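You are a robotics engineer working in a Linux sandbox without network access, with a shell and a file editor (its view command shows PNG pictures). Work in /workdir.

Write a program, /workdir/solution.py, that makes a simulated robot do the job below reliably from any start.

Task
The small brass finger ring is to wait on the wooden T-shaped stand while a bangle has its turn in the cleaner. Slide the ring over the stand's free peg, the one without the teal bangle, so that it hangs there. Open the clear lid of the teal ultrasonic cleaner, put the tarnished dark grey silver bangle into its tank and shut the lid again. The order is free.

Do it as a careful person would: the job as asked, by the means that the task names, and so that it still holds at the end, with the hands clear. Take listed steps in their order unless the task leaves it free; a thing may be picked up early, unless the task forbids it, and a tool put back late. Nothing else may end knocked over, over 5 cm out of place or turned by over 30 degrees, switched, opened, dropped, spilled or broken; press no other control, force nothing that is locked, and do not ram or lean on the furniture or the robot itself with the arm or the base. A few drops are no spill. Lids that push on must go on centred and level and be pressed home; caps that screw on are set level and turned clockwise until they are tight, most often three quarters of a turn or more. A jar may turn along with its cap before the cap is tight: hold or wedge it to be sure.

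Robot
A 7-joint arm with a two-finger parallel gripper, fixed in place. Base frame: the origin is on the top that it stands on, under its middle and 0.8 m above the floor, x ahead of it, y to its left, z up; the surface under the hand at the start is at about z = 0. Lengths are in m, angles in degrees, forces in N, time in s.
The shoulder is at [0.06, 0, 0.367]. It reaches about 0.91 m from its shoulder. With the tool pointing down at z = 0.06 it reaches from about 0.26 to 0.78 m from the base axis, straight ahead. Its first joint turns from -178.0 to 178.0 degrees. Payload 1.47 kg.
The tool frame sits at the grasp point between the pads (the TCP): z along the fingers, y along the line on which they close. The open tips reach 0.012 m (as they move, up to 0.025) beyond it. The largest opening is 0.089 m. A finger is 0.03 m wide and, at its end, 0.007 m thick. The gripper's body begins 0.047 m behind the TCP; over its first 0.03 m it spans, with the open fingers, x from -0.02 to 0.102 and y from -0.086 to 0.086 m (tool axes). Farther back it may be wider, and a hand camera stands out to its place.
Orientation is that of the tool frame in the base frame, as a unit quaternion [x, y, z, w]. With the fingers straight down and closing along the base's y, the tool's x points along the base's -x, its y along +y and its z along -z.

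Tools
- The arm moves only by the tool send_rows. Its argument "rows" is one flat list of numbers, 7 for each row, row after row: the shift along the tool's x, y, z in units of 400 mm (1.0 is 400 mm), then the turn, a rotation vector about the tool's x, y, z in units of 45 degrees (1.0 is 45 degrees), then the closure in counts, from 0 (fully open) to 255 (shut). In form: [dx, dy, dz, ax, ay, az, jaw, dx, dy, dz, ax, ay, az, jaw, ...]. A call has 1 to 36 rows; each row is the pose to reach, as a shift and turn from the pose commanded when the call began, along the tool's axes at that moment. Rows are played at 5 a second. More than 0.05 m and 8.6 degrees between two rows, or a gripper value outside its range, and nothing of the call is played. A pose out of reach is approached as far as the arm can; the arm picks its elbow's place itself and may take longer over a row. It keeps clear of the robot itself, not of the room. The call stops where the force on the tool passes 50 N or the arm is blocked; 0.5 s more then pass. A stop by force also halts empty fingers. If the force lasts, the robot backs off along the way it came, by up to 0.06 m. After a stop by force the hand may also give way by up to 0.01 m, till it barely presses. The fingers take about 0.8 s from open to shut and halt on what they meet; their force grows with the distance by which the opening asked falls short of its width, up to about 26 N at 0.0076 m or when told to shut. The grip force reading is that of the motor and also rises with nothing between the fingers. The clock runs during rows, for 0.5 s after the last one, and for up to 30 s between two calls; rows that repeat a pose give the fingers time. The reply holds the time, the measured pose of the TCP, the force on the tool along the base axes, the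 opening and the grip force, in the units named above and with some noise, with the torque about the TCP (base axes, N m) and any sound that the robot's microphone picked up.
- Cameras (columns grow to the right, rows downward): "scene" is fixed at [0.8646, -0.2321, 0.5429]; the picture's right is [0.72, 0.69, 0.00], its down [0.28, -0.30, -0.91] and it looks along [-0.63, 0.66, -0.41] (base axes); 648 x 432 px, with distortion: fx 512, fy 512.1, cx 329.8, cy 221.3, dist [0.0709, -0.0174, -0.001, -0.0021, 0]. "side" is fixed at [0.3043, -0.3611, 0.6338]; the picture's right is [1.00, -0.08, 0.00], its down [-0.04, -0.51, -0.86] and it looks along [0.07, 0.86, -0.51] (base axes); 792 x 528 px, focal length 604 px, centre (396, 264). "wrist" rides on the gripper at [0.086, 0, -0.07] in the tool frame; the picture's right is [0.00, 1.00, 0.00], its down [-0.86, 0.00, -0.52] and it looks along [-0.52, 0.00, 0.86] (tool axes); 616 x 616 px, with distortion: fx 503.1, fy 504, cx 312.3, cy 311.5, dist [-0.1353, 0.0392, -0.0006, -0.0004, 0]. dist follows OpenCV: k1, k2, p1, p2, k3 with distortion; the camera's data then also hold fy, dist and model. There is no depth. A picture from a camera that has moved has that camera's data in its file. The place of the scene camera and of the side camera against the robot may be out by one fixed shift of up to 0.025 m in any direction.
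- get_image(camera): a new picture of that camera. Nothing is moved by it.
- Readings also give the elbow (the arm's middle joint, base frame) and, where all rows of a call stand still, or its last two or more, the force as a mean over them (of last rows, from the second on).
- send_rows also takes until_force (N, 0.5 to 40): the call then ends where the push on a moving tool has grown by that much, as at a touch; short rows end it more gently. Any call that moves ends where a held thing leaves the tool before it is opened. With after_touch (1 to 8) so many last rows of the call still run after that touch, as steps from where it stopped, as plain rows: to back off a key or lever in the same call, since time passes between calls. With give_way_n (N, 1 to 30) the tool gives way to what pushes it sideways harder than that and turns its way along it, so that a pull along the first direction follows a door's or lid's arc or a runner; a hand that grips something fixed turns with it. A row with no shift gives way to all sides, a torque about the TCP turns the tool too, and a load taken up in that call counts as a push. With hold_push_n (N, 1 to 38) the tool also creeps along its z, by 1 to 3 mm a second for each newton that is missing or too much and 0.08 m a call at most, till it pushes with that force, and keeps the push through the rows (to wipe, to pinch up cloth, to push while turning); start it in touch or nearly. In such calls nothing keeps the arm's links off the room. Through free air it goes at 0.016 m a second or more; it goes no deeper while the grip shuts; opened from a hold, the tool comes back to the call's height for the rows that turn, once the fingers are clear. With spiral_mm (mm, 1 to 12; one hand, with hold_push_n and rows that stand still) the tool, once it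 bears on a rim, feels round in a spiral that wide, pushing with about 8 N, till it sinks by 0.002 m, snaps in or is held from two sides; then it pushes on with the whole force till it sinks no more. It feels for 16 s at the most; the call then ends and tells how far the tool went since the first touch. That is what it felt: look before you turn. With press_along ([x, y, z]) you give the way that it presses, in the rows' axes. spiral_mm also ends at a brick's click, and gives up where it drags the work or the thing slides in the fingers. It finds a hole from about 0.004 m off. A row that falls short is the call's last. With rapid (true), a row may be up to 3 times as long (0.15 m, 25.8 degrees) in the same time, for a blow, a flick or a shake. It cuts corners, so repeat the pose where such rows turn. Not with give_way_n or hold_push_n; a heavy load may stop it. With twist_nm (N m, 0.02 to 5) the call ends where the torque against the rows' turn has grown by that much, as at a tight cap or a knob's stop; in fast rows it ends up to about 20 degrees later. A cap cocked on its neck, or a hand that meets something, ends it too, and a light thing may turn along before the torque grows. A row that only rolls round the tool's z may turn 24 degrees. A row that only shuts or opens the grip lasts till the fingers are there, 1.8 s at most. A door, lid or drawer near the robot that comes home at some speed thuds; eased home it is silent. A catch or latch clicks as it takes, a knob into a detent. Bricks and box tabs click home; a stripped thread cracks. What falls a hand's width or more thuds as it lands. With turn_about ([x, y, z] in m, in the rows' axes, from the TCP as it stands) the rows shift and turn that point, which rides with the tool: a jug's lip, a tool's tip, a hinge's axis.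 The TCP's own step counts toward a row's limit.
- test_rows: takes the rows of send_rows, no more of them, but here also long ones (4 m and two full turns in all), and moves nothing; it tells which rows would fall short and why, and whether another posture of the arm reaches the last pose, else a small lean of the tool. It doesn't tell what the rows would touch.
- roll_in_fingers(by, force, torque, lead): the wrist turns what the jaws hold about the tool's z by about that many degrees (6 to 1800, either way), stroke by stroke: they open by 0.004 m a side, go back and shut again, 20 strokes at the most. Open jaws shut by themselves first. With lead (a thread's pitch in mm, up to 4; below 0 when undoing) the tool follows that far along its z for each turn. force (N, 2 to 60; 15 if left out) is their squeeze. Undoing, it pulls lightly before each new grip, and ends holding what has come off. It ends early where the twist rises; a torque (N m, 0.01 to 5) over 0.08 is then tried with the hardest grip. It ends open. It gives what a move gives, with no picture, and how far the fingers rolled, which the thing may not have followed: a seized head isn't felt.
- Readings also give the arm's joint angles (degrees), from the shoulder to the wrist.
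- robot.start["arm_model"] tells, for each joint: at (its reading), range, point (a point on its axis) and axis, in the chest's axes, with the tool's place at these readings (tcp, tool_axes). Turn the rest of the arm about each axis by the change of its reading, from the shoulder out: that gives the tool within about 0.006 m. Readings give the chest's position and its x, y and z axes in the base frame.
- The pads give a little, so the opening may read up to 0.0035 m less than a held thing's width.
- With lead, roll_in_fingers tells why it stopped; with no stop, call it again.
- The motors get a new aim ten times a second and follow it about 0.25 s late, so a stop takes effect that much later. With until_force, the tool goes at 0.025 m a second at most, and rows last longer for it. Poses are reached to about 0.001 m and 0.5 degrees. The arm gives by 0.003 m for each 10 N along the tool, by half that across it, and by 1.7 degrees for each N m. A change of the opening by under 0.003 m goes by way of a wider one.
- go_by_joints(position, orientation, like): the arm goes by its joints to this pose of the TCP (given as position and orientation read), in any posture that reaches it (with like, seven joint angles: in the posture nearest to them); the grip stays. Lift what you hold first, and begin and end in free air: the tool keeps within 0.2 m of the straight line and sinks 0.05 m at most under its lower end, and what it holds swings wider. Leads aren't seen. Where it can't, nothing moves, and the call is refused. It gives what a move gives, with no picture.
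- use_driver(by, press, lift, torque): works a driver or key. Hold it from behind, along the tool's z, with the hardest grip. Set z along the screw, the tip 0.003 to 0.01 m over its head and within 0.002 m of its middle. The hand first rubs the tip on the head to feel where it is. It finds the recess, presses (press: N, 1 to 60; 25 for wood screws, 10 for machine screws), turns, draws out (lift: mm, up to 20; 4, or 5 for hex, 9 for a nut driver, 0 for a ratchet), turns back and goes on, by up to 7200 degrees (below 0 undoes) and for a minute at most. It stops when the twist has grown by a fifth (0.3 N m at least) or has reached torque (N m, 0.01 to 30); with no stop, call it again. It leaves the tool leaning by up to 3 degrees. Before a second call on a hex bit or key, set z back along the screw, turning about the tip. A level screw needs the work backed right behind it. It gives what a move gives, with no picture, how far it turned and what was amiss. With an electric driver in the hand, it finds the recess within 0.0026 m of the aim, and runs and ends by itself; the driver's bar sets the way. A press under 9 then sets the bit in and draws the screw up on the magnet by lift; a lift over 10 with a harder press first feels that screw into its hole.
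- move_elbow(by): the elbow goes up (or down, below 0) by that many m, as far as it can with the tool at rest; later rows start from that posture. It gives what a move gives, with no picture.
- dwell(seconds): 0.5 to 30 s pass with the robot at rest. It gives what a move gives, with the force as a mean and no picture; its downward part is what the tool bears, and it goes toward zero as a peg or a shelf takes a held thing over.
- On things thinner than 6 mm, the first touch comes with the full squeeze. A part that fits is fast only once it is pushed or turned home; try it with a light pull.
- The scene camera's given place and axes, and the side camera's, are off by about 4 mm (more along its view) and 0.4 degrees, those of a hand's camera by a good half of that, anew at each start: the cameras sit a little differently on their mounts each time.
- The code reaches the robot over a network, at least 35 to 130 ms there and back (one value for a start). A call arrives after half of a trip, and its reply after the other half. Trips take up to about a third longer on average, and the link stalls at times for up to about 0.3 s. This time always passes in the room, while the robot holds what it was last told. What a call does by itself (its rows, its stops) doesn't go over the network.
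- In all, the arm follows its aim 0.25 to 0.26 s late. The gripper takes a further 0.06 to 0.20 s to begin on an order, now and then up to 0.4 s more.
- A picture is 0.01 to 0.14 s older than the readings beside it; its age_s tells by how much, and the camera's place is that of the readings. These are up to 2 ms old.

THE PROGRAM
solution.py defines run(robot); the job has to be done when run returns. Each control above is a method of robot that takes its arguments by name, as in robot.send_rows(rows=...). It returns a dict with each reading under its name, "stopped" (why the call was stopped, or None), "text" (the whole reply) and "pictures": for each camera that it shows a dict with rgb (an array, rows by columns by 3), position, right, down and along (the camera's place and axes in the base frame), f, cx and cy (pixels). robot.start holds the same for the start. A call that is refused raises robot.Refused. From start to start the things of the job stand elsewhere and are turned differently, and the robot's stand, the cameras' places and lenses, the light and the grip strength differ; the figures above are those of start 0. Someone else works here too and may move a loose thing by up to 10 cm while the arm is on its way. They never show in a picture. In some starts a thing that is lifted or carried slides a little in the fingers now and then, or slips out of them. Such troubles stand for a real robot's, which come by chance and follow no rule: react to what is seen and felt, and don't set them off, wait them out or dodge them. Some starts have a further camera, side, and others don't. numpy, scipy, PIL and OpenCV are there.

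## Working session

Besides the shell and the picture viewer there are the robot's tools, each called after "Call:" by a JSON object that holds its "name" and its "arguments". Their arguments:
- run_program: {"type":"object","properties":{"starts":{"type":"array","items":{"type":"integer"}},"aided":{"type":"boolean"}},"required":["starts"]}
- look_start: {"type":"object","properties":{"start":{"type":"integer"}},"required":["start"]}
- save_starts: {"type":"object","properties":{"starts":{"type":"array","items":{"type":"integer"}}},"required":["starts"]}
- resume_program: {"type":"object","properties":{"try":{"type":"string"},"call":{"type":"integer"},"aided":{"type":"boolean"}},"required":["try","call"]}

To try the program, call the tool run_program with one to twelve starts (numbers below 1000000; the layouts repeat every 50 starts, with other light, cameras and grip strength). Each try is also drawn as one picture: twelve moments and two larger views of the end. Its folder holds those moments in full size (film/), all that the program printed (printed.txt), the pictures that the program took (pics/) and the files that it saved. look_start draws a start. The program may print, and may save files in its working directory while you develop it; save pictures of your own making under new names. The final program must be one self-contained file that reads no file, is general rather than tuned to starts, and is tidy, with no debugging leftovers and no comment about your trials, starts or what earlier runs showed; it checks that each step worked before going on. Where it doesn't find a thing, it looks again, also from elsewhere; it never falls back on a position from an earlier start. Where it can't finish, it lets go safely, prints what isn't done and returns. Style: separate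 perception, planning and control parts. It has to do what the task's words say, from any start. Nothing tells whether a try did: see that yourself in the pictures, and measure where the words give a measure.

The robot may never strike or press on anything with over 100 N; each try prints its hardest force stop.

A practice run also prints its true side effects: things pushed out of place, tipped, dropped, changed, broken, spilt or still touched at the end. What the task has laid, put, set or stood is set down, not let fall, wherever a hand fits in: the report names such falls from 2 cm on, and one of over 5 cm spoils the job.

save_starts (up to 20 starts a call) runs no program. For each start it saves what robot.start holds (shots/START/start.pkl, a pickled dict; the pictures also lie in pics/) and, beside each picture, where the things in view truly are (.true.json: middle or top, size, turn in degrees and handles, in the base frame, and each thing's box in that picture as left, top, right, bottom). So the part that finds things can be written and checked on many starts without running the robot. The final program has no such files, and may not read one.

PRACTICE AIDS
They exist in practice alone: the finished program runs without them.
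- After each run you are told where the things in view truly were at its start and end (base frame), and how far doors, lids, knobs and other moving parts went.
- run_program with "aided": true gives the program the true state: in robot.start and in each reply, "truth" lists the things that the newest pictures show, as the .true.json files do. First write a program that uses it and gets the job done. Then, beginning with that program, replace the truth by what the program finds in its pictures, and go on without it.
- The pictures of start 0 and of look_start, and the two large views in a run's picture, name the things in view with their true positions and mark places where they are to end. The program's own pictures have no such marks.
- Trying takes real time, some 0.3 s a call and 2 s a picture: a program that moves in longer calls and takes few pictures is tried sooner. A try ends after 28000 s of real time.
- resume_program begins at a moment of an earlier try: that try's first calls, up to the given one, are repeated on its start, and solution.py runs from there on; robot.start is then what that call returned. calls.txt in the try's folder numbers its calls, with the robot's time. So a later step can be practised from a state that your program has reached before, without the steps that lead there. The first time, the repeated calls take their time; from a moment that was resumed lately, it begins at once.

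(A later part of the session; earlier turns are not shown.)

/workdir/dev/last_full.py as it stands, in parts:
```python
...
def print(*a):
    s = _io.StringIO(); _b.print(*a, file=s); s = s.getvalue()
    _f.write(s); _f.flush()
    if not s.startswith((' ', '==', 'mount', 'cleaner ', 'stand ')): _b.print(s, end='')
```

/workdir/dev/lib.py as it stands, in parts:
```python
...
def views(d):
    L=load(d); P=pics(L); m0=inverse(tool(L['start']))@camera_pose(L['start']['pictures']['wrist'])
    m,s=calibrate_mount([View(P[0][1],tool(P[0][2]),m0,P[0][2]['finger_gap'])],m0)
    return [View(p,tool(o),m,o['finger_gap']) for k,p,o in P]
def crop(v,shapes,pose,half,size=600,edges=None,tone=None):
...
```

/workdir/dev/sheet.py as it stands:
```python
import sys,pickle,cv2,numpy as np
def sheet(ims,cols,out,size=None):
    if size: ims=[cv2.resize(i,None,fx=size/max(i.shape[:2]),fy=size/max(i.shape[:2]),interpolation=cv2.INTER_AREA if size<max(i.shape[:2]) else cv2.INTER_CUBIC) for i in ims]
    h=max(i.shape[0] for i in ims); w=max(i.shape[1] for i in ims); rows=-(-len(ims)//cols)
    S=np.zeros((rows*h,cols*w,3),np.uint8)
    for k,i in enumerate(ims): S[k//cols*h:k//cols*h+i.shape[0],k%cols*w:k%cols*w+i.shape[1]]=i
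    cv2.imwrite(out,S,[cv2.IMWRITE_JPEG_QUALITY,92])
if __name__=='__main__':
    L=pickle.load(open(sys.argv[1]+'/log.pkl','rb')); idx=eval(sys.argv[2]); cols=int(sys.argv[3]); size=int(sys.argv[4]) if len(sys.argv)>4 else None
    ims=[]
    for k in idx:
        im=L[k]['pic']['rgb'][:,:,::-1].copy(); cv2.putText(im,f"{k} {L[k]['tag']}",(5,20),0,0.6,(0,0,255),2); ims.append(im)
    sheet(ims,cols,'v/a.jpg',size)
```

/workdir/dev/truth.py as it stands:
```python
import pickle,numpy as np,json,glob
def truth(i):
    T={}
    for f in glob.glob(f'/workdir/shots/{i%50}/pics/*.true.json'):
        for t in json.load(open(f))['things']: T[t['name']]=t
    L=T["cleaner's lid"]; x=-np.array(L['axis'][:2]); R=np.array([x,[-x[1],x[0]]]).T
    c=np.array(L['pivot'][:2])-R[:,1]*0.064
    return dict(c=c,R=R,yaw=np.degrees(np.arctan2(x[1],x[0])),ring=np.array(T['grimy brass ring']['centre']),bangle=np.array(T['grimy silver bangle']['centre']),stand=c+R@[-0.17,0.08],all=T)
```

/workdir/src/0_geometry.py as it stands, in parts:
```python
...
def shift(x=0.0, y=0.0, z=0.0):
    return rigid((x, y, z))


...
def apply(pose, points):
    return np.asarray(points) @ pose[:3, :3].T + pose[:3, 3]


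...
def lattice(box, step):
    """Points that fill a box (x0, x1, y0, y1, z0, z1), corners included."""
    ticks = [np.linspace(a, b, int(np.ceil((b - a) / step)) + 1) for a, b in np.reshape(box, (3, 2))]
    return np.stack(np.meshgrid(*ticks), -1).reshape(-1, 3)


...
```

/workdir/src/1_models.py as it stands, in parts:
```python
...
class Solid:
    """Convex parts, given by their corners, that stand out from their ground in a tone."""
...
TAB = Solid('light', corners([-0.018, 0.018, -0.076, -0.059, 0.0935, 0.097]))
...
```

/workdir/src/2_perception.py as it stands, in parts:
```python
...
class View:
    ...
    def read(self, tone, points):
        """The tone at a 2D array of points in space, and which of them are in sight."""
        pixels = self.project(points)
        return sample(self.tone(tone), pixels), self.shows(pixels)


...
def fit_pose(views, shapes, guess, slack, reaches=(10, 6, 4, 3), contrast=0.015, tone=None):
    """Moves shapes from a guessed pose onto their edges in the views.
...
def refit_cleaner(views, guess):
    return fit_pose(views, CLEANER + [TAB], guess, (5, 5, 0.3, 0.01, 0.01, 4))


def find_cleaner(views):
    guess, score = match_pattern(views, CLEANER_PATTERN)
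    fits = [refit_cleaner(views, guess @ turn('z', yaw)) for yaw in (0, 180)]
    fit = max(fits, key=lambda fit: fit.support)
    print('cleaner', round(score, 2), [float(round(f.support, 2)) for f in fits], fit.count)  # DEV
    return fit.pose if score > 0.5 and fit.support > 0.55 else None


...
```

```bash
cd /workdir && ls runs | tail -20 && for s in 2 4; do echo "#### $s"; grep -v "trim\|bow" runs/016_start$s/dev.txt | cut -c1-190; done
```

```text
007_start6
008_start0
009_start0
010_start0
011_start0
012_start0
013_start1
013_start2
013_start3
013_start4
013_start5
013_start6
013_start7
013_start8
014_start2
015_start2
016_start2
016_start4
016_start5
016_start7
#### 2
== get_bearings
    travel [340.2 280.2 413.7] [179.9 -40.2  45.1] [ 45. -44.   0. 157.  -0.  27.  -0.] legs 3
mount [-2.5 -0.4 -1.2] [ 0. -0. -0.] 0.6759259259259259
    travel [341.8 278.2 412.4] [179.9 -40.2  45.1] [ 45. -44.  -0. 157.   0.  27.  -1.] legs 1
    travel [443.2 100.  412.4] [179.9 -40.2  15.1] [ 15. -44.  -0. 157.   0.  27.  -1.] legs 1
    ring [0.272  0.0567 0.002 ] strength 1.01 support 1.00 96 [0.091 0.042] mismatch 0.49
    bangle [0.4857 0.0508 0.002 ] strength 0.55 support 0.99 96 [0.023 0.007] mismatch 0.25
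cleaner 0.8 [0.82, 0.59] 340
stand 0.83 0.82 370
== open_lid
    travel [507.8 326.6 238.9] [179.9 -13.2 -98.7] [ 41.  29.  -2.  92.  -8.  70. 142.] legs 3
  cleaner [510.1 359.2  -0.1] [-0.  -0.   0.1] support 0.79 319
    swings [(0, 0, 0.139), (0, 15, 0.159), (0, 25, 0.184)]
    travel [510.3 209.6 186.4] [-100.    -0.     0.1] [ -7.  35.   4. 121.  82.  80. -66.] legs 4
    lid at 97.9 [53.  41.9 -9.8 71.5  0.9 72.5 45.1] [-0.5 -0.3  0.2]
    travel [506.8 324.6 238.7] [179.9 -13.2 -98.8] [ 41.  28.  -2.  93.  -8.  69. 142.] legs 2
  cleaner [510.1 359.4  -0.4] [-0. -0. -0.] support 0.80 316
    tab [-0.  -1.6 -0.2] [ 0. -0.  0.] support 0.26 58
== load_bangle
    travel [478.6  88.3 195.6] [179.9 -31.2 -83.1] [ 26.  11.  -2. 128. -36.  57. 132.] legs 1
    bangle [0.4845 0.0494 0.002 ] strength 0.73 support 0.90 96 [0.03  0.014] mismatch 0.53
    travel [491.1 -30.2 182.4] [179.9   3.8 -83.3] [ -5.   7.  -0. 135.   6.  39.  73.] legs 1
    bangle [0.4845 0.0494 0.002 ] strength 0.71 support 0.90 96 [0.03  0.014] mismatch 0.53
    bangle [0.4843 0.0493 0.002 ] strength 0.82 support 0.73 96 [0.032 0.013] mismatch 0.52
    grasp (270, 0, 0.08, 0.068, True) cost 0.09
    travel [484.5  49.4 155.5] [-180.    0.  -90.] [  7.   9.  -1. 138.   0.  33.  96.] legs 1
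    bangle [0.484  0.0497 0.002 ] strength 0.99 support 0.82 96 [0.041 0.014] mismatch 0.70
    bangle [0.484 0.05  0.002] strength 1.01 support 0.83 96 [0.038 0.016] mismatch 0.68
    touch [ 0.4 -0.4  3.4] growth 0.0036
    gripped 0.0676 9.8 [ 0.2 -1.3 -0.4]
    low path True cost 0.42
    held bangle [-0.5  0.  18.1] [ 0.2 -0.  -0. ] support 0.55 87 gap 0.0676
    travel [510.  214.4 151.6] [-180.   -0.  -90.] [ 26.  21.  -1. 122.   1.  38. 115.] legs 1
    held bangle [-0.1  0.1 17.7] [0.2 0.  0. ] support 0.65 86 gap 0.0676
    tank touch [ 0.6 -0.3  1.3]
    travel [481.9 333.6 233.2] [179.9 -31.2  38.7] [ 38.   8.   0. 139.   1.   2.  -1.] legs 2
  cleaner [510.2 360.5  -0.2] [-0.   0.   0.1] support 0.79 325
    tank [(0.30000001192092896, array([ 0., -1.,  0.]))]
== shut_lid
    swings [(0, 0, 0.139), (0, 15, 0.159), (0, 25, 0.184)]
    travel [510.  452.3 295.9] [172.1   0.    0.1] [48. 42. -1. 61. -5. 83. 48.] legs 2
    lid at -0.1 [-14.3  52.3  21.5 113.9  81.2  64.6 -72. ] [ 0.1  0.7 -0.2]
    travel [506.9 326.  238.6] [179.9 -13.2 -98.7] [ 41.  28.  -2.  92.  -8.  70. 142.] legs 4
  cleaner [510.5 359.2  -0.3] [-0. -0.  0.] support 0.79 317
    tab [-0.   0.1 -0.3] [ 0.  0. -0.] support 0.63 57
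== hang_ring
    travel [347.6 310.  259. ] [-176.1  -71.    86.5] [  21.   -3.   -0.  154.   98.   64. -148.] legs 6
  stand [340.1 442.3   2.2] [0.4 1.4 0.1] support 0.95 460
    teal 0.99 0.01
    travel [284.3  20.6 195.6] [179.9 -31.2 105. ] [ -15.  -23.   -3.  164.   29.   60. -142.] legs 2
    ring [0.2694 0.0571 0.002 ] strength 1.47 support 0.91 96 [0.116 0.058] mismatch 0.15
    travel [300.  -64.8 248. ] [179.9   3.8 -74.7] [-18. -39.   1. 164.   4.  58.  55.] legs 4
    ring [0.2694 0.0571 0.002 ] strength 1.46 support 0.91 96 [0.116 0.058] mismatch 0.15
    ring [0.2703 0.0551 0.002 ] strength 1.35 support 0.88 96 [0.113 0.054] mismatch 0.22
    grasp (30, -8, 0.0325, 0.024, False) cost 2.29
    travel [279.9  63.2 166.6] [180.   8.  30.] [ 17. -25.  -0. 169.  -3.  43. -11.] legs 2
    ring [0.2704 0.0564 0.002 ] strength 1.84 support 0.83 96 [0.132 0.066] mismatch 0.15
    ring [0.27   0.0559 0.002 ] strength 1.84 support 0.68 96 [0.13  0.063] mismatch 0.14
    touch [-0.3 -1.   0.1] growth 0.0004
    gripped 0.0234 11.0 [-0.3 -0.9 -0.3]
    low path True cost 0.11
    travel [396.6  17.5 195.6] [179.9 -31.2  99.5] [ -13.   -3.   -0.  146.   35.   56. -138.] legs 3
    ring [0.3888 0.0562 0.002 ] strength 1.50 support 0.92 96 [0.118 0.06 ] mismatch 0.13
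    travel [399.7 -23.  182.4] [179.9   3.8 -80.2] [ -6.  -9.   0. 153.   6.  37.  70.] legs 4
    ring [0.3888 0.0562 0.002 ] strength 1.48 support 0.92 96 [0.118 0.06 ] mismatch 0.12
    ring [0.3901 0.0544 0.002 ] strength 1.56 support 0.81 96 [0.126 0.058] mismatch 0.16
    grasp (90, 0, 0.0325, 0.024, True) cost 0.10
    travel [388.8  56.2 164.6] [-180.    0.   90.] [ 10.  -7.  -0. 156.  -0.  31. -80.] legs 3
    ring [0.3889 0.0556 0.002 ] strength 1.80 support 0.90 96 [0.133 0.067] mismatch 0.16
    ring [0.3892 0.0554 0.002 ] strength 1.87 support 0.91 96 [0.129 0.065] mismatch 0.13
    touch [0.1 0.  0.1] growth 0.0004
    gripped 0.0241 10.3 [-0.6 -0.6 -0.2]
    low path True cost 1.99
   [stop] 155 send_rows stopped in row 8: the held thing left the tool; the commanded pose is now the measured one
hang_ring: stopped in row 8: the held thing left the tool; the commanded pose is now the measured one
check_hold: the ring slipped out of the fingers
    travel [346.8 310.5 261.2] [-175.7  -70.3   86.1] [  22.   -4.   -0.  154.   98.   63. -147.] legs 2
  stand [339.9 441.7   2. ] [0.3 1.5 0.3] support 0.95 458
    teal 0.98 0.01
    hanging [ 51.5  13.6 207. ] [96.8 -0.5  7.7] support 0.29 96
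    travel [347.1 310.5 261.4] [-175.7  -70.2   86.2] [  22.   -4.   -0.  154.   98.   63. -147.] legs 1
  stand [340.  441.6   2.1] [0.3 1.5 0.3] support 0.94 458
    teal 0.97 0.00
    travel [515.4 148.4 193.6] [179.9 -31.2 112.7] [   4.   19.    3.  118.   35.   58. -129.] legs 2
    ring [0.5092 0.1682 0.002 ] strength 1.44 support 0.96 96 [0.119 0.06 ] mismatch 0.13
    travel [534.7  92.6 182.4] [179.9   3.8 -69.4] [ 10.  15.  -0. 124.   6.  42.  75.] legs 4
    ring [0.5091 0.1683 0.002 ] strength 1.45 support 0.97 96 [0.119 0.06 ] mismatch 0.13
    ring [0.5104 0.1669 0.002 ] strength 1.58 support 0.84 96 [0.121 0.057] mismatch 0.16
    grasp (135, 0, 0.0325, 0.024, True) cost 0.34
    travel [509.1 168.3 164.6] [-180.    0.  135.] [  19.   16.    1.  126.   -0.   38. -114.] legs 4
    ring [0.5097 0.1674 0.002 ] strength 1.79 support 0.97 96 [0.132 0.067] mismatch 0.15
    ring [0.5097 0.1675 0.002 ] strength 1.93 support 0.89 96 [0.138 0.071] mismatch 0.21
    touch [-0.2 -0.1  0.1] growth 0.0004
    gripped 0.0234 10.4 [-0.3 -0.1 -0.3]
    low path True cost 1.96
    travel [398.4 343.9 236.2] [-175.7  -70.2   86.2] [  24.   10.   -0.  142.  101.   62. -149.] legs 2
    held ring [-0.2  0.1 23.9] [ 0.  -0.6 -0. ] support 0.96 81 gap 0.0234
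  stand [339.9 441.6   2. ] [0.3 1.4 0.2] tip [397.4 403.3 218.5] support 0.93 919
    held ring [-0.   0.  23.6] [ 0.  -1.1 -0. ] support 0.79 81 gap 0.0234
  ring on peg [ -0.5 -10.3  -1.5] support 0.83 379
    travel [346.8 310.4 261.3] [-175.8  -70.2   86.3] [  22.   -4.   -0.  154.   98.   63. -147.] legs 1
  stand [340.4 441.5   1.9] [ 0.2  1.4 -0.1] support 0.94 456
    teal 0.98 0.00
    hanging [ 52.   -7.  206.9] [89.9  0.   2.9] support 0.67 96
The job is done.
#### 4
== get_bearings
    travel [341.2 281.3 414.9] [-180.   -40.1   45. ] [ 45. -44.  -0. 156.   0.  27.  -0.] legs 2
mount [ 0.6 -1.4  2.5] [ 0.  -0.  -0.1] 0.7660550458715596
    travel [339.5 280.4 417.1] [-180.   -40.1   45. ] [ 45. -44.   0. 156.  -0.  28.   0.] legs 1
    ring [0.3151 0.0897 0.002 ] strength 1.03 support 1.00 96 [0.091 0.045] mismatch 0.46
    travel [442.2 103.1 417.1] [-180.   -40.1   15. ] [ 15. -44.   0. 156.  -0.  28.   0.] legs 1
    ring [0.3169 0.0898 0.002 ] strength 1.07 support 1.00 96 [0.092 0.047] mismatch 0.43
    bangle [ 0.4268 -0.0183  0.002 ] strength 0.43 support 0.98 96 [0.025 0.012] mismatch 0.41
cleaner 0.8 [0.76, 0.56] 353
stand 0.86 0.88 369
== open_lid
    travel [558.7 325.4 243.2] [-180.   -13.1 -101.4] [ 38.  37.  -2.  78.  -8.  75. 140.] legs 3
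  cleaner [560.6 359.5  -0.2] [ 0.   0.  -0.1] support 0.79 318
    swings [(0, 15, 0.15), (0, 25, 0.169)]
    travel [560.4 209.9 186.4] [-100.     0.    -0.1] [ -7.  40.   5. 111.  81.  80. -60.] legs 4
    lid at 98.0 [ 63.3  41.5 -23.4  78.3  -1.1  57.7  45.6] [-1.1 -0.1 -0.9]
    travel [559.8 322.6 242.9] [-180.   -13.1 -101.7] [ 38.  37.  -2.  78.  -8.  75. 140.] legs 2
  cleaner [560.5 359.6  -0.3] [-0. -0. -0.] support 0.82 317
    tab [-0.  -1.5 -0.2] [ 0. -0.  0.] support 0.28 58
== load_bangle
    travel [429.3  19.3 200.3] [-180.   -31.1  -92.9] [ 18.   2.  -0. 140. -35.  56. 135.] legs 2
    bangle [ 0.428  -0.0215  0.002 ] strength 0.62 support 0.92 96 [0.037 0.014] mismatch 0.64
    travel [ 423.7 -104.3  186. ] [-180.     3.9  -93.4] [-18.  -3.   0. 146.   6.  38.  71.] legs 2
    bangle [ 0.428  -0.0215  0.002 ] strength 0.63 support 0.91 96 [0.037 0.014] mismatch 0.64
    bangle [ 0.4279 -0.021   0.002 ] strength 0.75 support 0.80 96 [0.033 0.014] mismatch 0.56
    grasp (270, 0, 0.08, 0.068, True) cost 0.10
    travel [428.  -21.5 155.5] [-180.    0.  -90.] [ -3.   0.  -0. 150.   0.  30.  87.] legs 1
    bangle [ 0.427 -0.021  0.002] strength 0.86 support 0.86 96 [0.04  0.016] mismatch 0.73
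    bangle [ 0.4271 -0.0212  0.002 ] strength 0.85 support 0.74 96 [0.038 0.015] mismatch 0.68
    touch [-0.1 -0.8  3.3] growth 0.0036
    gripped 0.0677 8.6 [-0.1 -1.1 -0.4]
    low path True cost 0.42
    held bangle [-0.4  0.  18.1] [0.4 0.  0. ] support 0.62 88 gap 0.0677
   [stop] 61 send_rows stopped in row 6: the held thing left the tool; the commanded pose is now the measured one
load_bangle: stopped in row 6: the held thing left the tool; the commanded pose is now the measured one
check_hold: the bangle slipped out of the fingers
    travel [529.6 338.2 238. ] [-180.   -31.1   35.7] [ 36.  14.  -0. 130.  -0.   5.   0.] legs 2
  cleaner [559.6 360.8  -0.4] [ 0. -0. -0.] support 0.85 325
    tank []
    travel [547.6 250.8 198.3] [-180.   -31.1  -66.8] [ 41.  30.  -3. 101. -32.  62. 123.] legs 3
    bangle [0.5158 0.2279 0.002 ] strength 0.32 support 0.99 96 [0.035 0.013] mismatch 0.59
    travel [490.2 149.1 186. ] [-180.     3.9 -108.5] [ 18.   8.  -0. 133.   5.  36. 122.] legs 1
    bangle [0.5158 0.2279 0.002 ] strength 0.32 support 0.99 96 [0.035 0.013] mismatch 0.59
    bangle [0.5159 0.2272 0.002 ] strength 0.33 support 0.90 96 [0.032 0.013] mismatch 0.52
    grasp (270, 0, 0.08, 0.068, True) cost 0.72
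    travel [515.8 227.9 155.5] [-180.   -0.  -90.] [ 28.  22.  -1. 119.   1.  39. 116.] legs 1
    bangle [0.5151 0.2274 0.002 ] strength 0.40 support 0.91 96 [0.038 0.015] mismatch 0.68
    bangle [0.5147 0.2272 0.002 ] strength 0.41 support 0.83 96 [0.04  0.015] mismatch 0.70
    touch [ 0.2 -0.6  3.3] growth 0.0036
    gripped 0.0679 9.3 [ 0.7 -0.6 -0.5]
    low path True cost 0.19
    held bangle [-1.7 -0.  18.1] [ 0.3 -0.3 -0. ] support 0.57 88 gap 0.0679
    travel [559.5 215.8 151.6] [-180.    0.  -90.] [ 24.  28.  -1. 111.   1.  42. 113.] legs 1
   [stop] 94 send_rows stopped in row 3: the held thing left the tool; the commanded pose is now the measured one
load_bangle: stopped in row 3: the held thing left the tool; the commanded pose is now the measured one
check_hold: the bangle slipped out of the fingers
    travel [528.7 339.3 237.9] [-180.   -31.1   35.8] [ 36.  14.  -0. 130.  -0.   5.   0.] legs 2
  cleaner [560.  360.8  -0.4] [ 0.   0.  -0.1] support 0.85 325
    tank []
    travel [596.7 195.6 184. ] [-180.     3.9  -61.7] [ 19.  29.  -0. 102.   5.  50.  77.] legs 2
    bangle [0.5436 0.1857 0.002 ] strength 0.52 support 0.92 96 [0.029 0.011] mismatch 0.43
    travel [533.8 162.1 202.2] [-180.   -13.1 -114. ] [ 24.  21.  -2. 109. -10.  59. 142.] legs 2
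    bangle [0.5436 0.1856 0.002 ] strength 0.53 support 0.90 96 [0.029 0.011] mismatch 0.43
    bangle [0.5434 0.1845 0.002 ] strength 0.58 support 0.77 96 [0.025 0.012] mismatch 0.42
    grasp (240, 0, 0.08, 0.068, True) cost 0.54
    travel [543.6 185.6 155.5] [-180.   -0. -120.] [ 22.  23.  -2. 117.   1.  40. 140.] legs 1
    bangle [0.5428 0.1851 0.002 ] strength 0.85 support 0.75 96 [0.03  0.013] mismatch 0.50
    bangle [0.5427 0.1854 0.002 ] strength 0.91 support 0.78 96 [0.031 0.012] mismatch 0.48
    touch [-0.6 -0.1  3.2] growth 0.0036
    gripped 0.068 9.8 [-1.1 -0.7 -0.1]
    low path True cost 0.10
    held bangle [ 0.4  0.  17.9] [ 0.3 -0.1 -0. ] support 0.64 88 gap 0.068
    travel [559.8 215.8 151.6] [180.    0.  -90.1] [ 24.  28.  -1. 111.   1.  42. 113.] legs 1
    held bangle [ 0.8  0.1 17.6] [0.4 0.2 0. ] support 0.60 88 gap 0.068
    tank touch [-0.2  0.1  1.4]
    travel [529.1 339.3 237.9] [-180.   -31.1   35.8] [ 36.  14.  -0. 130.  -0.   5.   0.] legs 2
  cleaner [559.8 360.3  -0.4] [ 0.  0. -0.] support 0.85 325
    tank [(0.2800000011920929, array([ 0.,  0., -0.]))]
== shut_lid
    swings [(0, 15, 0.15), (0, 25, 0.169)]
    travel [553.4 453.2 298.9] [171.7 -14.8   2.1] [ 49.  39.  -2.  69. -16.  68.  52.] legs 2
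    lid at -0.1 [-33.   67.9  44.7 105.4  57.3  47.1 -58.9] [-0.1  0.3 -0.3]
    travel [559.  323.4 242.8] [-180.   -13.1 -101.6] [ 38.  37.  -2.  78.  -8.  75. 140.] legs 4
  cleaner [560.4 360.   -0.4] [ 0.  -0.  -0.1] support 0.81 318
    tab [-0.   0.1 -0.3] [ 0.  0. -0.] support 0.63 57
== hang_ring
    travel [396.6 310.2 259. ] [-175.1  -71.1   85.6] [  18.    4.    0.  145.   95.   65. -146.] legs 6
  stand [388.7 441.3   1.6] [0.1 1.7 0.2] support 0.95 465
    teal 0.99 0.00
    travel [327.   53.9 200.3] [-180.   -31.1  109.3] [  -6.  -15.   -2.  157.   32.   58. -140.] legs 2
    ring [0.3164 0.0875 0.002 ] strength 1.58 support 0.99 96 [0.127 0.06 ] mismatch 0.15
    travel [343.7   9.2 186. ] [-180.     3.9  -71.2] [ -0. -21.   0. 164.   6.  39.  66.] legs 4
    ring [0.3164 0.0875 0.002 ] strength 1.58 support 0.99 96 [0.127 0.06 ] mismatch 0.15
    ring [0.3178 0.0872 0.002 ] strength 1.68 support 0.99 96 [0.131 0.064] mismatch 0.14
    grasp (90, 0, 0.0325, 0.024, True) cost 0.42
    travel [316.4  87.5 164.6] [-180.    0.   90.] [ 19. -20.  -1. 168.  -0.  32. -71.] legs 3
    ring [0.3167 0.0873 0.002 ] strength 1.92 support 0.88 96 [0.14 0.07] mismatch 0.23
    ring [0.3169 0.0871 0.002 ] strength 1.95 support 0.90 96 [0.136 0.07 ] mismatch 0.19
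    touch [-0.1  0.4  0.2] growth 0.0004
    gripped 0.0241 10.4 [-0.   0.7 -0.3]
    low path True cost 1.93
    travel [448.1 344.  235.7] [-175.   -70.1   85.5] [  19.   16.    2.  133.   96.   62. -145.] legs 2
    held ring [-0.8  0.  24.2] [-0.  -0.7  0. ] support 0.92 84 gap 0.0241
  stand [388.8 441.    1.5] [0.1 1.7 0.2] tip [447.3 403.5 217.8] support 0.93 902
    held ring [-0.8  0.  24. ] [-0. -1.  0.] support 0.85 84 gap 0.0241
  ring on peg [-0.8 -9.7 -2.7] support 0.89 343
    travel [396.9 310.8 261.2] [-175.1  -70.    85.6] [  18.    3.    0.  145.   94.   64. -145.] legs 1
  stand [389.  441.4   1.6] [0.1 1.6 0. ] support 0.92 468
    teal 1.00 0.00
    hanging [ 52.3  -6.3 206.9] [90.9  0.  -2.8] support 0.71 96
The job is done.
```

```bash
cd /workdir && cat dev/lib.py dev/logs.py dev/ed.py dev/slips.py
```

```text
import sys,glob,time; sys.path.insert(0,'/workdir/dev')
from logs import *
for _f in sorted(glob.glob('/workdir/src/[0-4]_*.py')): exec(compile(open(_f).read(),_f,'exec'))
np.set_printoptions(precision=4,suppress=True,linewidth=170)
NOM=rigid([0.086,0,-0.07],Rotation.from_matrix(np.array([[0,1,0],[-0.856,0,-0.517],[-0.517,0,0.856]]).T).as_matrix())
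def tool(o): return rigid(o['position'],Rotation.from_quat(o['orientation']).as_matrix())
def draw(v,shapes,pose,im=None,scale=1,col=(255,0,255)):
    if im is None: im=cv2.resize(v.rgb[:,:,::-1],None,fx=scale,fy=scale,interpolation=cv2.INTER_CUBIC)
    for s in shapes:
        p,_=s.outline(inverse(pose)@v.pose)
        for u in (v.project(apply(pose,p))+.5)*scale-.5:
            if abs(u).max()<1e4: cv2.circle(im,tuple(np.round(u*16).astype(int)),10,col,-1,cv2.LINE_AA,4)
    return im
def fmt(P): return f"{np.round(P[:3,3]*1000,1)} {np.round(Rotation.from_matrix(P[:3,:3]).as_euler('xyz',degrees=True),2)}"
def views(d):
    L=load(d); P=pics(L); m0=inverse(tool(L['start']))@camera_pose(L['start']['pictures']['wrist'])
    m,s=calibrate_mount([View(P[0][1],tool(P[0][2]),m0,P[0][2]['finger_gap'])],m0)
    return [View(p,tool(o),m,o['finger_gap']) for k,p,o in P]
def crop(v,shapes,pose,half,size=600,edges=None,tone=None):
    u=v.project(pose[:3,3]); sc=size/(2*half); M=np.array([[sc,0,size/2-sc*u[0]],[0,sc,size/2-sc*u[1]]])
    im=cv2.warpAffine(v.rgb[:,:,::-1],M,(size,size),flags=cv2.INTER_CUBIC)
    for s in shapes:
        p,_=s.outline(inverse(pose)@v.pose)
        for q in v.project(apply(pose,p))@M[:,:2].T+M[:,2]: cv2.circle(im,tuple(np.round(q*16).astype(int)),20,(255,0,255),-1,cv2.LINE_AA,4)
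        if edges:
            for q in find_edges(v,s,pose,edges,0.015,tone)[1]@M[:,:2].T+M[:,2]: cv2.circle(im,tuple(np.round(q*16).astype(int)),20,(0,255,0),-1,cv2.LINE_AA,4)
    return im
import pickle,cv2,numpy as np,glob,sys
sys.path.insert(0,'/workdir/dev')
from sheet import sheet
from truth import truth
def load(d):
    L=pickle.load(open(d+'/log.pkl','rb'))
    for n,kw,o in L['calls']:
        if isinstance(o,dict):
            for p in o.get('pictures',{}).values(): p['rgb']=cv2.imdecode(p['rgb'],1)
    return L
def pics(L):
    last=L['start']; out=[]
    for k,(n,kw,o) in enumerate(L['calls']):
        if not isinstance(o,dict): continue
        if n=='get_image': out.append((k+1,o['pictures'][kw['camera']],last))
        elif 'position' in o: last=o
    return out
if __name__=='__main__':
    ims=[]
    for d in sorted(glob.glob('/workdir/runs/'+sys.argv[1])):
        P=pics(load(d))
        for i in (range(len(P)) if sys.argv[2]=='all' else eval(sys.argv[2])):
            im=P[i][1]['rgb'][:,:,::-1].copy(); cv2.putText(im,f"{d.split('start')[-1]}:{i} c{P[i][0]}",(5,25),0,0.8,(0,0,255),2); ims.append(im)
    sheet(ims,int(sys.argv[3]),'/workdir/v/a.jpg',int(sys.argv[4]))
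def edit(p,*pairs):
    p='/workdir/src/'+p; s=open(p).read()
    for a,b in pairs:
        assert s.count(a)==1,(p,a,s.count(a))
        s=s.replace(a,b)
    open(p,'w').write(s)
def between(p,a,b,new):
    p='/workdir/src/'+p; s=open(p).read(); i=s.index(a); j=s.index(b,i) if b else len(s)
    open(p,'w').write(s[:i]+new+s[j:])
import sys; sys.path.insert(0,'/workdir/dev')
import pickle,glob,numpy as np
from scipy.spatial.transform import Rotation as R
for d in sorted(glob.glob('/workdir/runs/'+sys.argv[1])):
    L=pickle.load(open(d+'/log.pkl','rb')); C=[(k+1,n,o) for k,(n,kw,o) in enumerate(L['calls']) if isinstance(o,dict) and n!='get_image']
    for i,(k,n,o) in enumerate(C):
        if o.get('stopped') and 'left the tool' in o['stopped']:
            j=i-1
            while C[j][2]['grip_force']>3 and j>0: j-=1
            print(d.split('/')[-1],'slip at call',k)
            for k2,n2,o2 in C[j+1:i+1]:
                z=R.from_quat(o2['orientation']).as_matrix()[:,2]
                print('   ',k2,n2[:5],o2['time'],np.round(o2['position'],3),'tilt %.0f'%np.degrees(np.arccos(-z[2])),o2['finger_gap'],o2['grip_force'])
```

```bash
cd /workdir && grep -h "tab \|held bangle\|hanging\|tank \[" runs/016_start*/dev.txt | cut -c1-150; grep -h "bow" runs/016_start2/dev.txt | head -30; cat > dev/t10.py <<'E'
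from lib import *
ims=[]
for s in (2,4,5,7):
    d=f'/workdir/runs/016_start{s}'; V=views(d); c=find_cleaner(V[1:3])
    for i,v in enumerate(V):
        f=refit_cleaner([v],c)
        if f.support>0.7 and abs(v.gap-0.0889)<0.002 and f.count>250 and v.pose[2,3]<0.4:
            t=fit_pose([v], [TAB], f.pose, (1, 1, 1, 0.01, 0.01, 0.1), (5, 3), contrast=0.06)
            print(s,i,round(f.support,2),round(t.support,2))
            if t.support>0.5:
                u=f.pose@shift(0,-0.067,0.095); tab=Solid('light',*[apply(shift(0,0.067,-0.095),p) for p in TAB.parts])
                ims.append(crop(v,[tab],u,70,450,edges=3))
sheet(ims,4,'/workdir/v/a.jpg',450)
E
cd dev && python t10.py
```

```text
    tab [-0.  -1.6 -0.2] [ 0. -0.  0.] support 0.26 58
    held bangle [-0.5  0.  18.1] [ 0.2 -0.  -0. ] support 0.55 87 gap 0.0676
    held bangle [-0.1  0.1 17.7] [0.2 0.  0. ] support 0.65 86 gap 0.0676
    tank [(0.30000001192092896, array([ 0., -1.,  0.]))]
    tab [-0.   0.1 -0.3] [ 0.  0. -0.] support 0.63 57
    hanging [ 51.5  13.6 207. ] [96.8 -0.5  7.7] support 0.29 96
    hanging [ 52.   -7.  206.9] [89.9  0.   2.9] support 0.67 96
    tab [-0.  -1.5 -0.2] [ 0. -0.  0.] support 0.28 58
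    held bangle [-0.4  0.  18.1] [0.4 0.  0. ] support 0.62 88 gap 0.0677
    tank []
    held bangle [-1.7 -0.  18.1] [ 0.3 -0.3 -0. ] support 0.57 88 gap 0.0679
    tank []
    held bangle [ 0.4  0.  17.9] [ 0.3 -0.1 -0. ] support 0.64 88 gap 0.068
    held bangle [ 0.8  0.1 17.6] [0.4 0.2 0. ] support 0.60 88 gap 0.068
    tank [(0.2800000011920929, array([ 0.,  0., -0.]))]
    tab [-0.   0.1 -0.3] [ 0.  0. -0.] support 0.63 57
    hanging [ 52.3  -6.3 206.9] [90.9  0.  -2.8] support 0.71 96
    tab [-0.  -1.5 -0.2] [ 0. -0.  0.] support 0.28 58
    held bangle [ 0.   0.1 17.7] [0.2 1.8 0. ] support 0.55 84 gap 0.0667
    held bangle [-0.2  0.1 18.1] [ 0.3 -0.2 -0. ] support 0.62 84 gap 0.0667
    tank [(0.28999999165534973, array([ 1., -0., -0.]))]
    tab [-0.1 -0.1 -0.2] [ 0. -0. -0.] support 0.62 58
    hanging [ 51.3 -27.  206.9] [ 90.2   0.  -10.3] support 0.28 96
    hanging [ 52.1  -6.2 206.9] [89.9  0.   5. ] support 0.75 96
    tab [-0.  -1.5 -0.2] [ 0. -0.  0.] support 0.28 58
    held bangle [-0.8  0.1 17.7] [-0.   0.2 -0. ] support 0.80 88 gap 0.068
    tank []
    held bangle [-0.4 -0.  17.9] [-0.1  0.2 -0. ] support 0.58 84 gap 0.0672
    held bangle [-0.5  0.1 18.1] [0.2 0.1 0. ] support 0.71 84 gap 0.0672
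    tank [(0.3100000023841858, array([ 2.,  1., -0.]))]
    tab [ 0.1  0.  -0.2] [0. 0. 0.] support 0.72 58
    hanging [ 52.6  -5.8 207. ] [89.5 -0.  -1. ] support 0.68 96
      bow 0 cost 0.90 room 0.012
      bow 0.04 cost 0.34 room 0.012
      bow -0.04 cost 0.34 room 0.012
      bow 0.08 cost 2.56 room 0.012
      bow -0.08 cost 0.78 room 0.012
      bow 0.13 cost 7.22 room 0.012
      bow -0.13 cost 10.67 room 0.012
      bow 0 cost 0.02 room 0.089
      bow 0.04 cost 0.14 room 0.088
      bow -0.04 cost 0.39 room 0.091
      bow 0.08 cost 0.25 room 0.087
      bow -0.08 cost 12.41 room 0.092
      bow 0.13 cost 0.39 room 0.087
      bow -0.13 cost 11.93 room 0.045
      bow 0 cost 3.69 room 0.016
      bow 0.04 cost 3.44 room 0.014
      bow -0.04 cost 8.84 room 0.016
      bow 0.08 cost 2.38 room 0.013
      bow -0.08 cost 16.92 room 0.016
      bow 0.13 cost 1.92 room 0.011
      bow -0.13 cost 8.94 room 0.016
      bow 0 cost 1.89 room 0.010
      bow 0.04 cost 2.71 room -0.003
      bow -0.04 cost 1.97 room 0.015
      bow 0.08 cost 13.34 room -0.025
      bow -0.08 cost 2.08 room 0.015
      bow 0.13 cost 14.45 room -0.048
      bow -0.13 cost 4.16 room 0.015
cleaner 0.8 [0.82, 0.59] 340
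2 3 0.79 0.62
2 5 0.8 0.26
2 12 0.8 0.45
2 14 0.79 0.63
cleaner 0.8 [0.76, 0.56] 353
4 3 0.79 0.63
4 5 0.82 0.28
4 11 0.85 0.45
4 17 0.85 0.47
4 24 0.86 0.45
4 26 0.81 0.63
cleaner 0.82 [0.89, 0.65] 339
5 3 0.8 0.6
5 5 0.81 0.28
5 12 0.86 0.45
5 14 0.82 0.62
cleaner 0.94 [0.88, 0.65] 178
7 5 0.82 0.72
7 7 0.82 0.28
7 13 0.8 0.47
7 20 0.86 0.53
7 22 0.81 0.66
```

View /workdir/v/a.jpg

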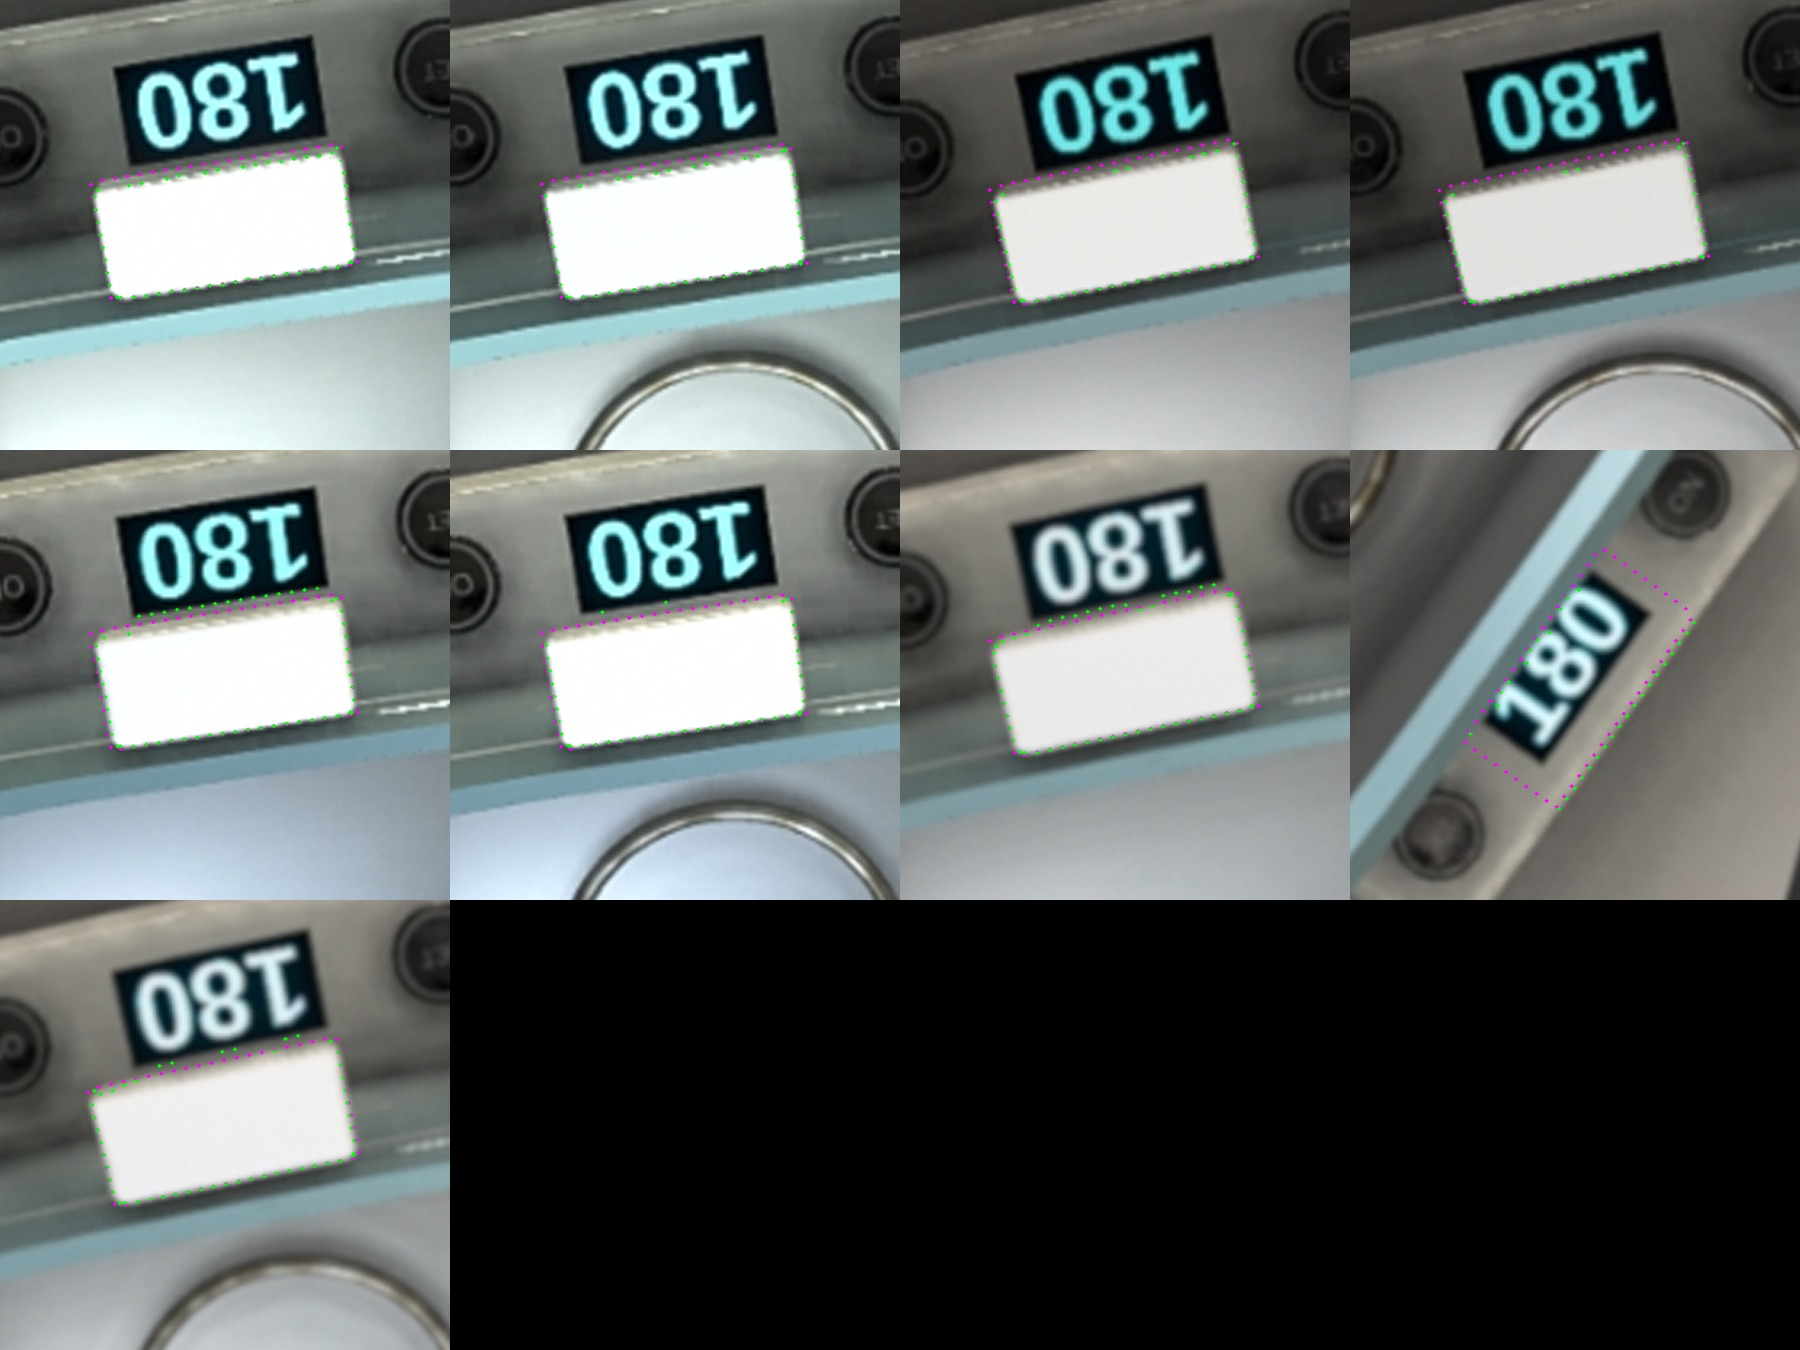

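```bash
cd /workdir && python dev/logs.py "016_start2" "[3,4,5,10,11,12,13,14]" 4 460 && cp v/a.jpg v/b.jpg && cd dev && python t10.py >/dev/null
```

```text
(no output)
```

View /workdir/v/b.jpg

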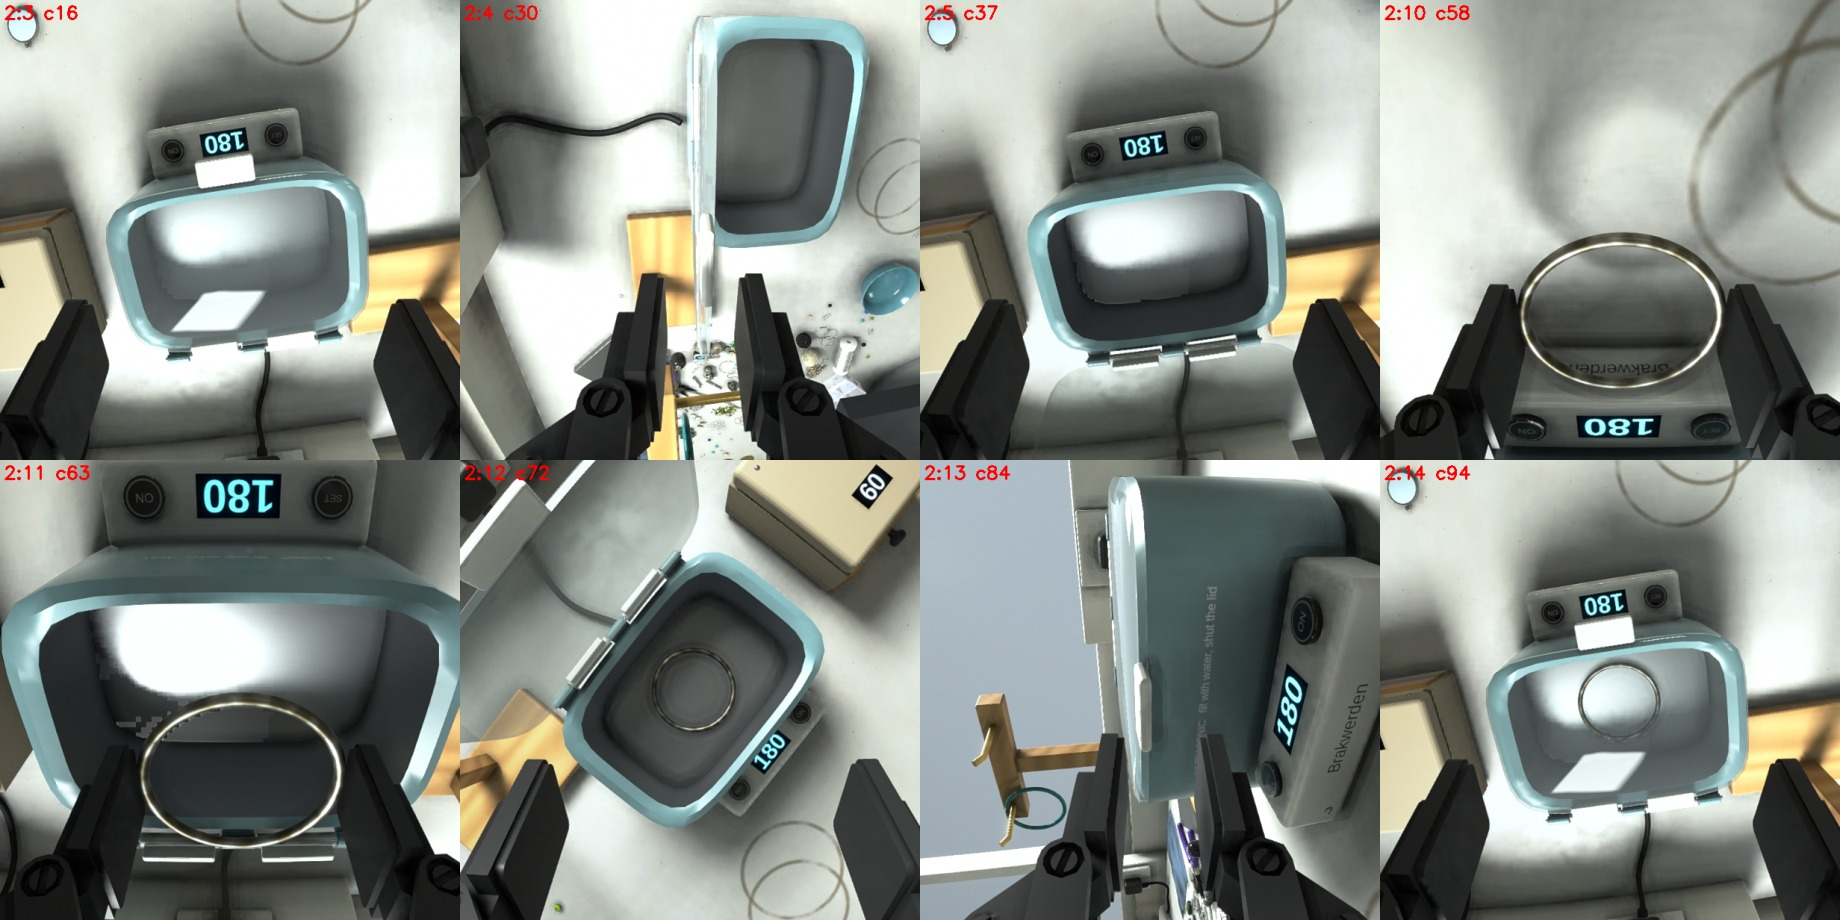

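```bash
cd /workdir/dev && cat > t10.py <<'E'
from lib import *
for d in sorted(glob.glob('/workdir/runs/016_start*')):
    V=views(d); c=find_cleaner(V[1:3])
    for i,v in enumerate(V):
        f=refit_cleaner([v],c)
        if f.support>0.7 and abs(v.gap-0.0889)<0.002 and f.count>250 and v.pose[2,3]<0.4:
            t=fit_pose([v], [TAB], f.pose, (1, 1, 1, 0.01, 0.01, 0.1), (5, 3), contrast=0.06)
            top=lattice([-0.016,0.016,-0.074,-0.061,0.097,0.097],0.001)[None]
            side=np.r_[lattice([-0.026,-0.021,-0.074,-0.061,0.097,0.097],0.001),lattice([0.021,0.026,-0.074,-0.061,0.097,0.097],0.001)][None]
            a=v.read('light',apply(f.pose,top))[0]; b=v.read('light',apply(f.pose,side))[0]
            print(d[-2:],i,round(f.support,2),round(t.support,2),np.percentile(a,[5,50]).round(2),np.median(b).round(2),'ratio %.2f'%(np.percentile(a,5)/np.median(b)))
E
python t10.py | grep -v ^cleaner; grep -n "lid\|Lid" ../runs/016_start2/printed.txt | head; cat ../shots/2/pics/*.true.json 2>/dev/null | head -c 1500
```

```text
t2 3 0.79 0.62 [1.12 1.13] 0.36 ratio 3.14
t2 5 0.8 0.26 [0.23 0.36] 0.37 ratio 0.62
t2 12 0.8 0.45 [0.08 0.48] 0.41 ratio 0.19
t2 14 0.79 0.63 [1.13 1.15] 0.36 ratio 3.13
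t4 3 0.79 0.63 [1.26 1.35] 0.33 ratio 3.80
t4 5 0.82 0.28 [0.24 0.37] 0.38 ratio 0.64
t4 11 0.85 0.45 [0.07 0.47] 0.43 ratio 0.16
t4 17 0.85 0.47 [0.06 0.47] 0.43 ratio 0.15
t4 24 0.86 0.45 [0.07 0.48] 0.43 ratio 0.16
t4 26 0.81 0.63 [1.26 1.35] 0.35 ratio 3.63
t5 3 0.8 0.6 [1.38 1.42] 0.56 ratio 2.44
t5 5 0.81 0.28 [0.42 0.58] 0.6 ratio 0.71
t5 12 0.86 0.45 [0.09 0.74] 0.72 ratio 0.12
t5 14 0.82 0.62 [1.37 1.39] 0.58 ratio 2.36
t7 5 0.82 0.72 [1.23 1.28] 0.51 ratio 2.42
t7 7 0.82 0.28 [0.37 0.52] 0.52 ratio 0.70
t7 13 0.8 0.47 [0.14 0.72] 0.64 ratio 0.23
t7 20 0.86 0.53 [0.14 0.71] 0.64 ratio 0.22
t7 22 0.81 0.66 [1.22 1.27] 0.51 ratio 2.39
{"time_s": 0.0, "things": [{"name": "grimy brass ring", "centre": [0.27, 0.056, 0.002], "size": [0.025, 0.025, 0.006], "yaw": -96.0, "tilt": 0, "foot_top_z": [-0.001, 0.005], "box": [264, 339, 278, 347]}, {"name": "right peg of the stand", "top": [0.397, 0.43, 0.215], "size": [0.006, 0.04], "yaw": 0.0}, {"name": "cleaner's lid", "centre": [0.51, 0.358, 0.095], "handles": [[0.51, 0.289, 0.095]], "moves": "turns", "axis": [-1.0, 0.0, 0.0], "pivot": [0.51, 0.424, 0.095], "now": -0.0, "shut_open": [0.0, 100.0], "box": [442, 271, 560, 315]}, {"name": "grimy silver bangle", "centre": [0.484, 0.05, 0.002], "size": [0.069, 0.069, 0.006], "yaw": 17.0, "tilt": 0, "foot_top_z": [-0.001, 0.005], "box": [330, 387, 379, 419]}, {"name": "cleaner's tank", "top": [0.51, 0.36, 0.035], "size": [0.12, 0.076], "yaw": 0.0}, {"name": "enamelled bangle", "centre": [0.293, 0.444, 0.191], "size": [0.066, 0.066, 0.006], "yaw": 0.0, "tilt": 90, "foot_top_z": [0.155, 0.226], "box": [417, 193, 442, 224]}]}{"time_s": 0.0, "things": [{"name": "grimy brass ring", "centre": [0.27, 0.056, 0.002], "size": [0.025, 0.025, 0.006], "yaw": -96.0, "tilt": 0, "foot_top_z": [-0.001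, 0.005], "box": [404, 440, 419, 455]}, {"name": "right peg of the stand", "top": [0.397, 0.43, 0.215], "size": [0.006, 0.04], "yaw": 0.0}, {"name": "cleaner's lid", "centre": [0.51, 0.358, 0.095], "handles": [[0.51, 0.289, 0.095]], "moves": "turns", "axis": [-1.0, 0.0, 0.0], "pivot": [0.51, 0.424, 0.095], "now": -0.0, "shut_open": [0.0, 100.
```

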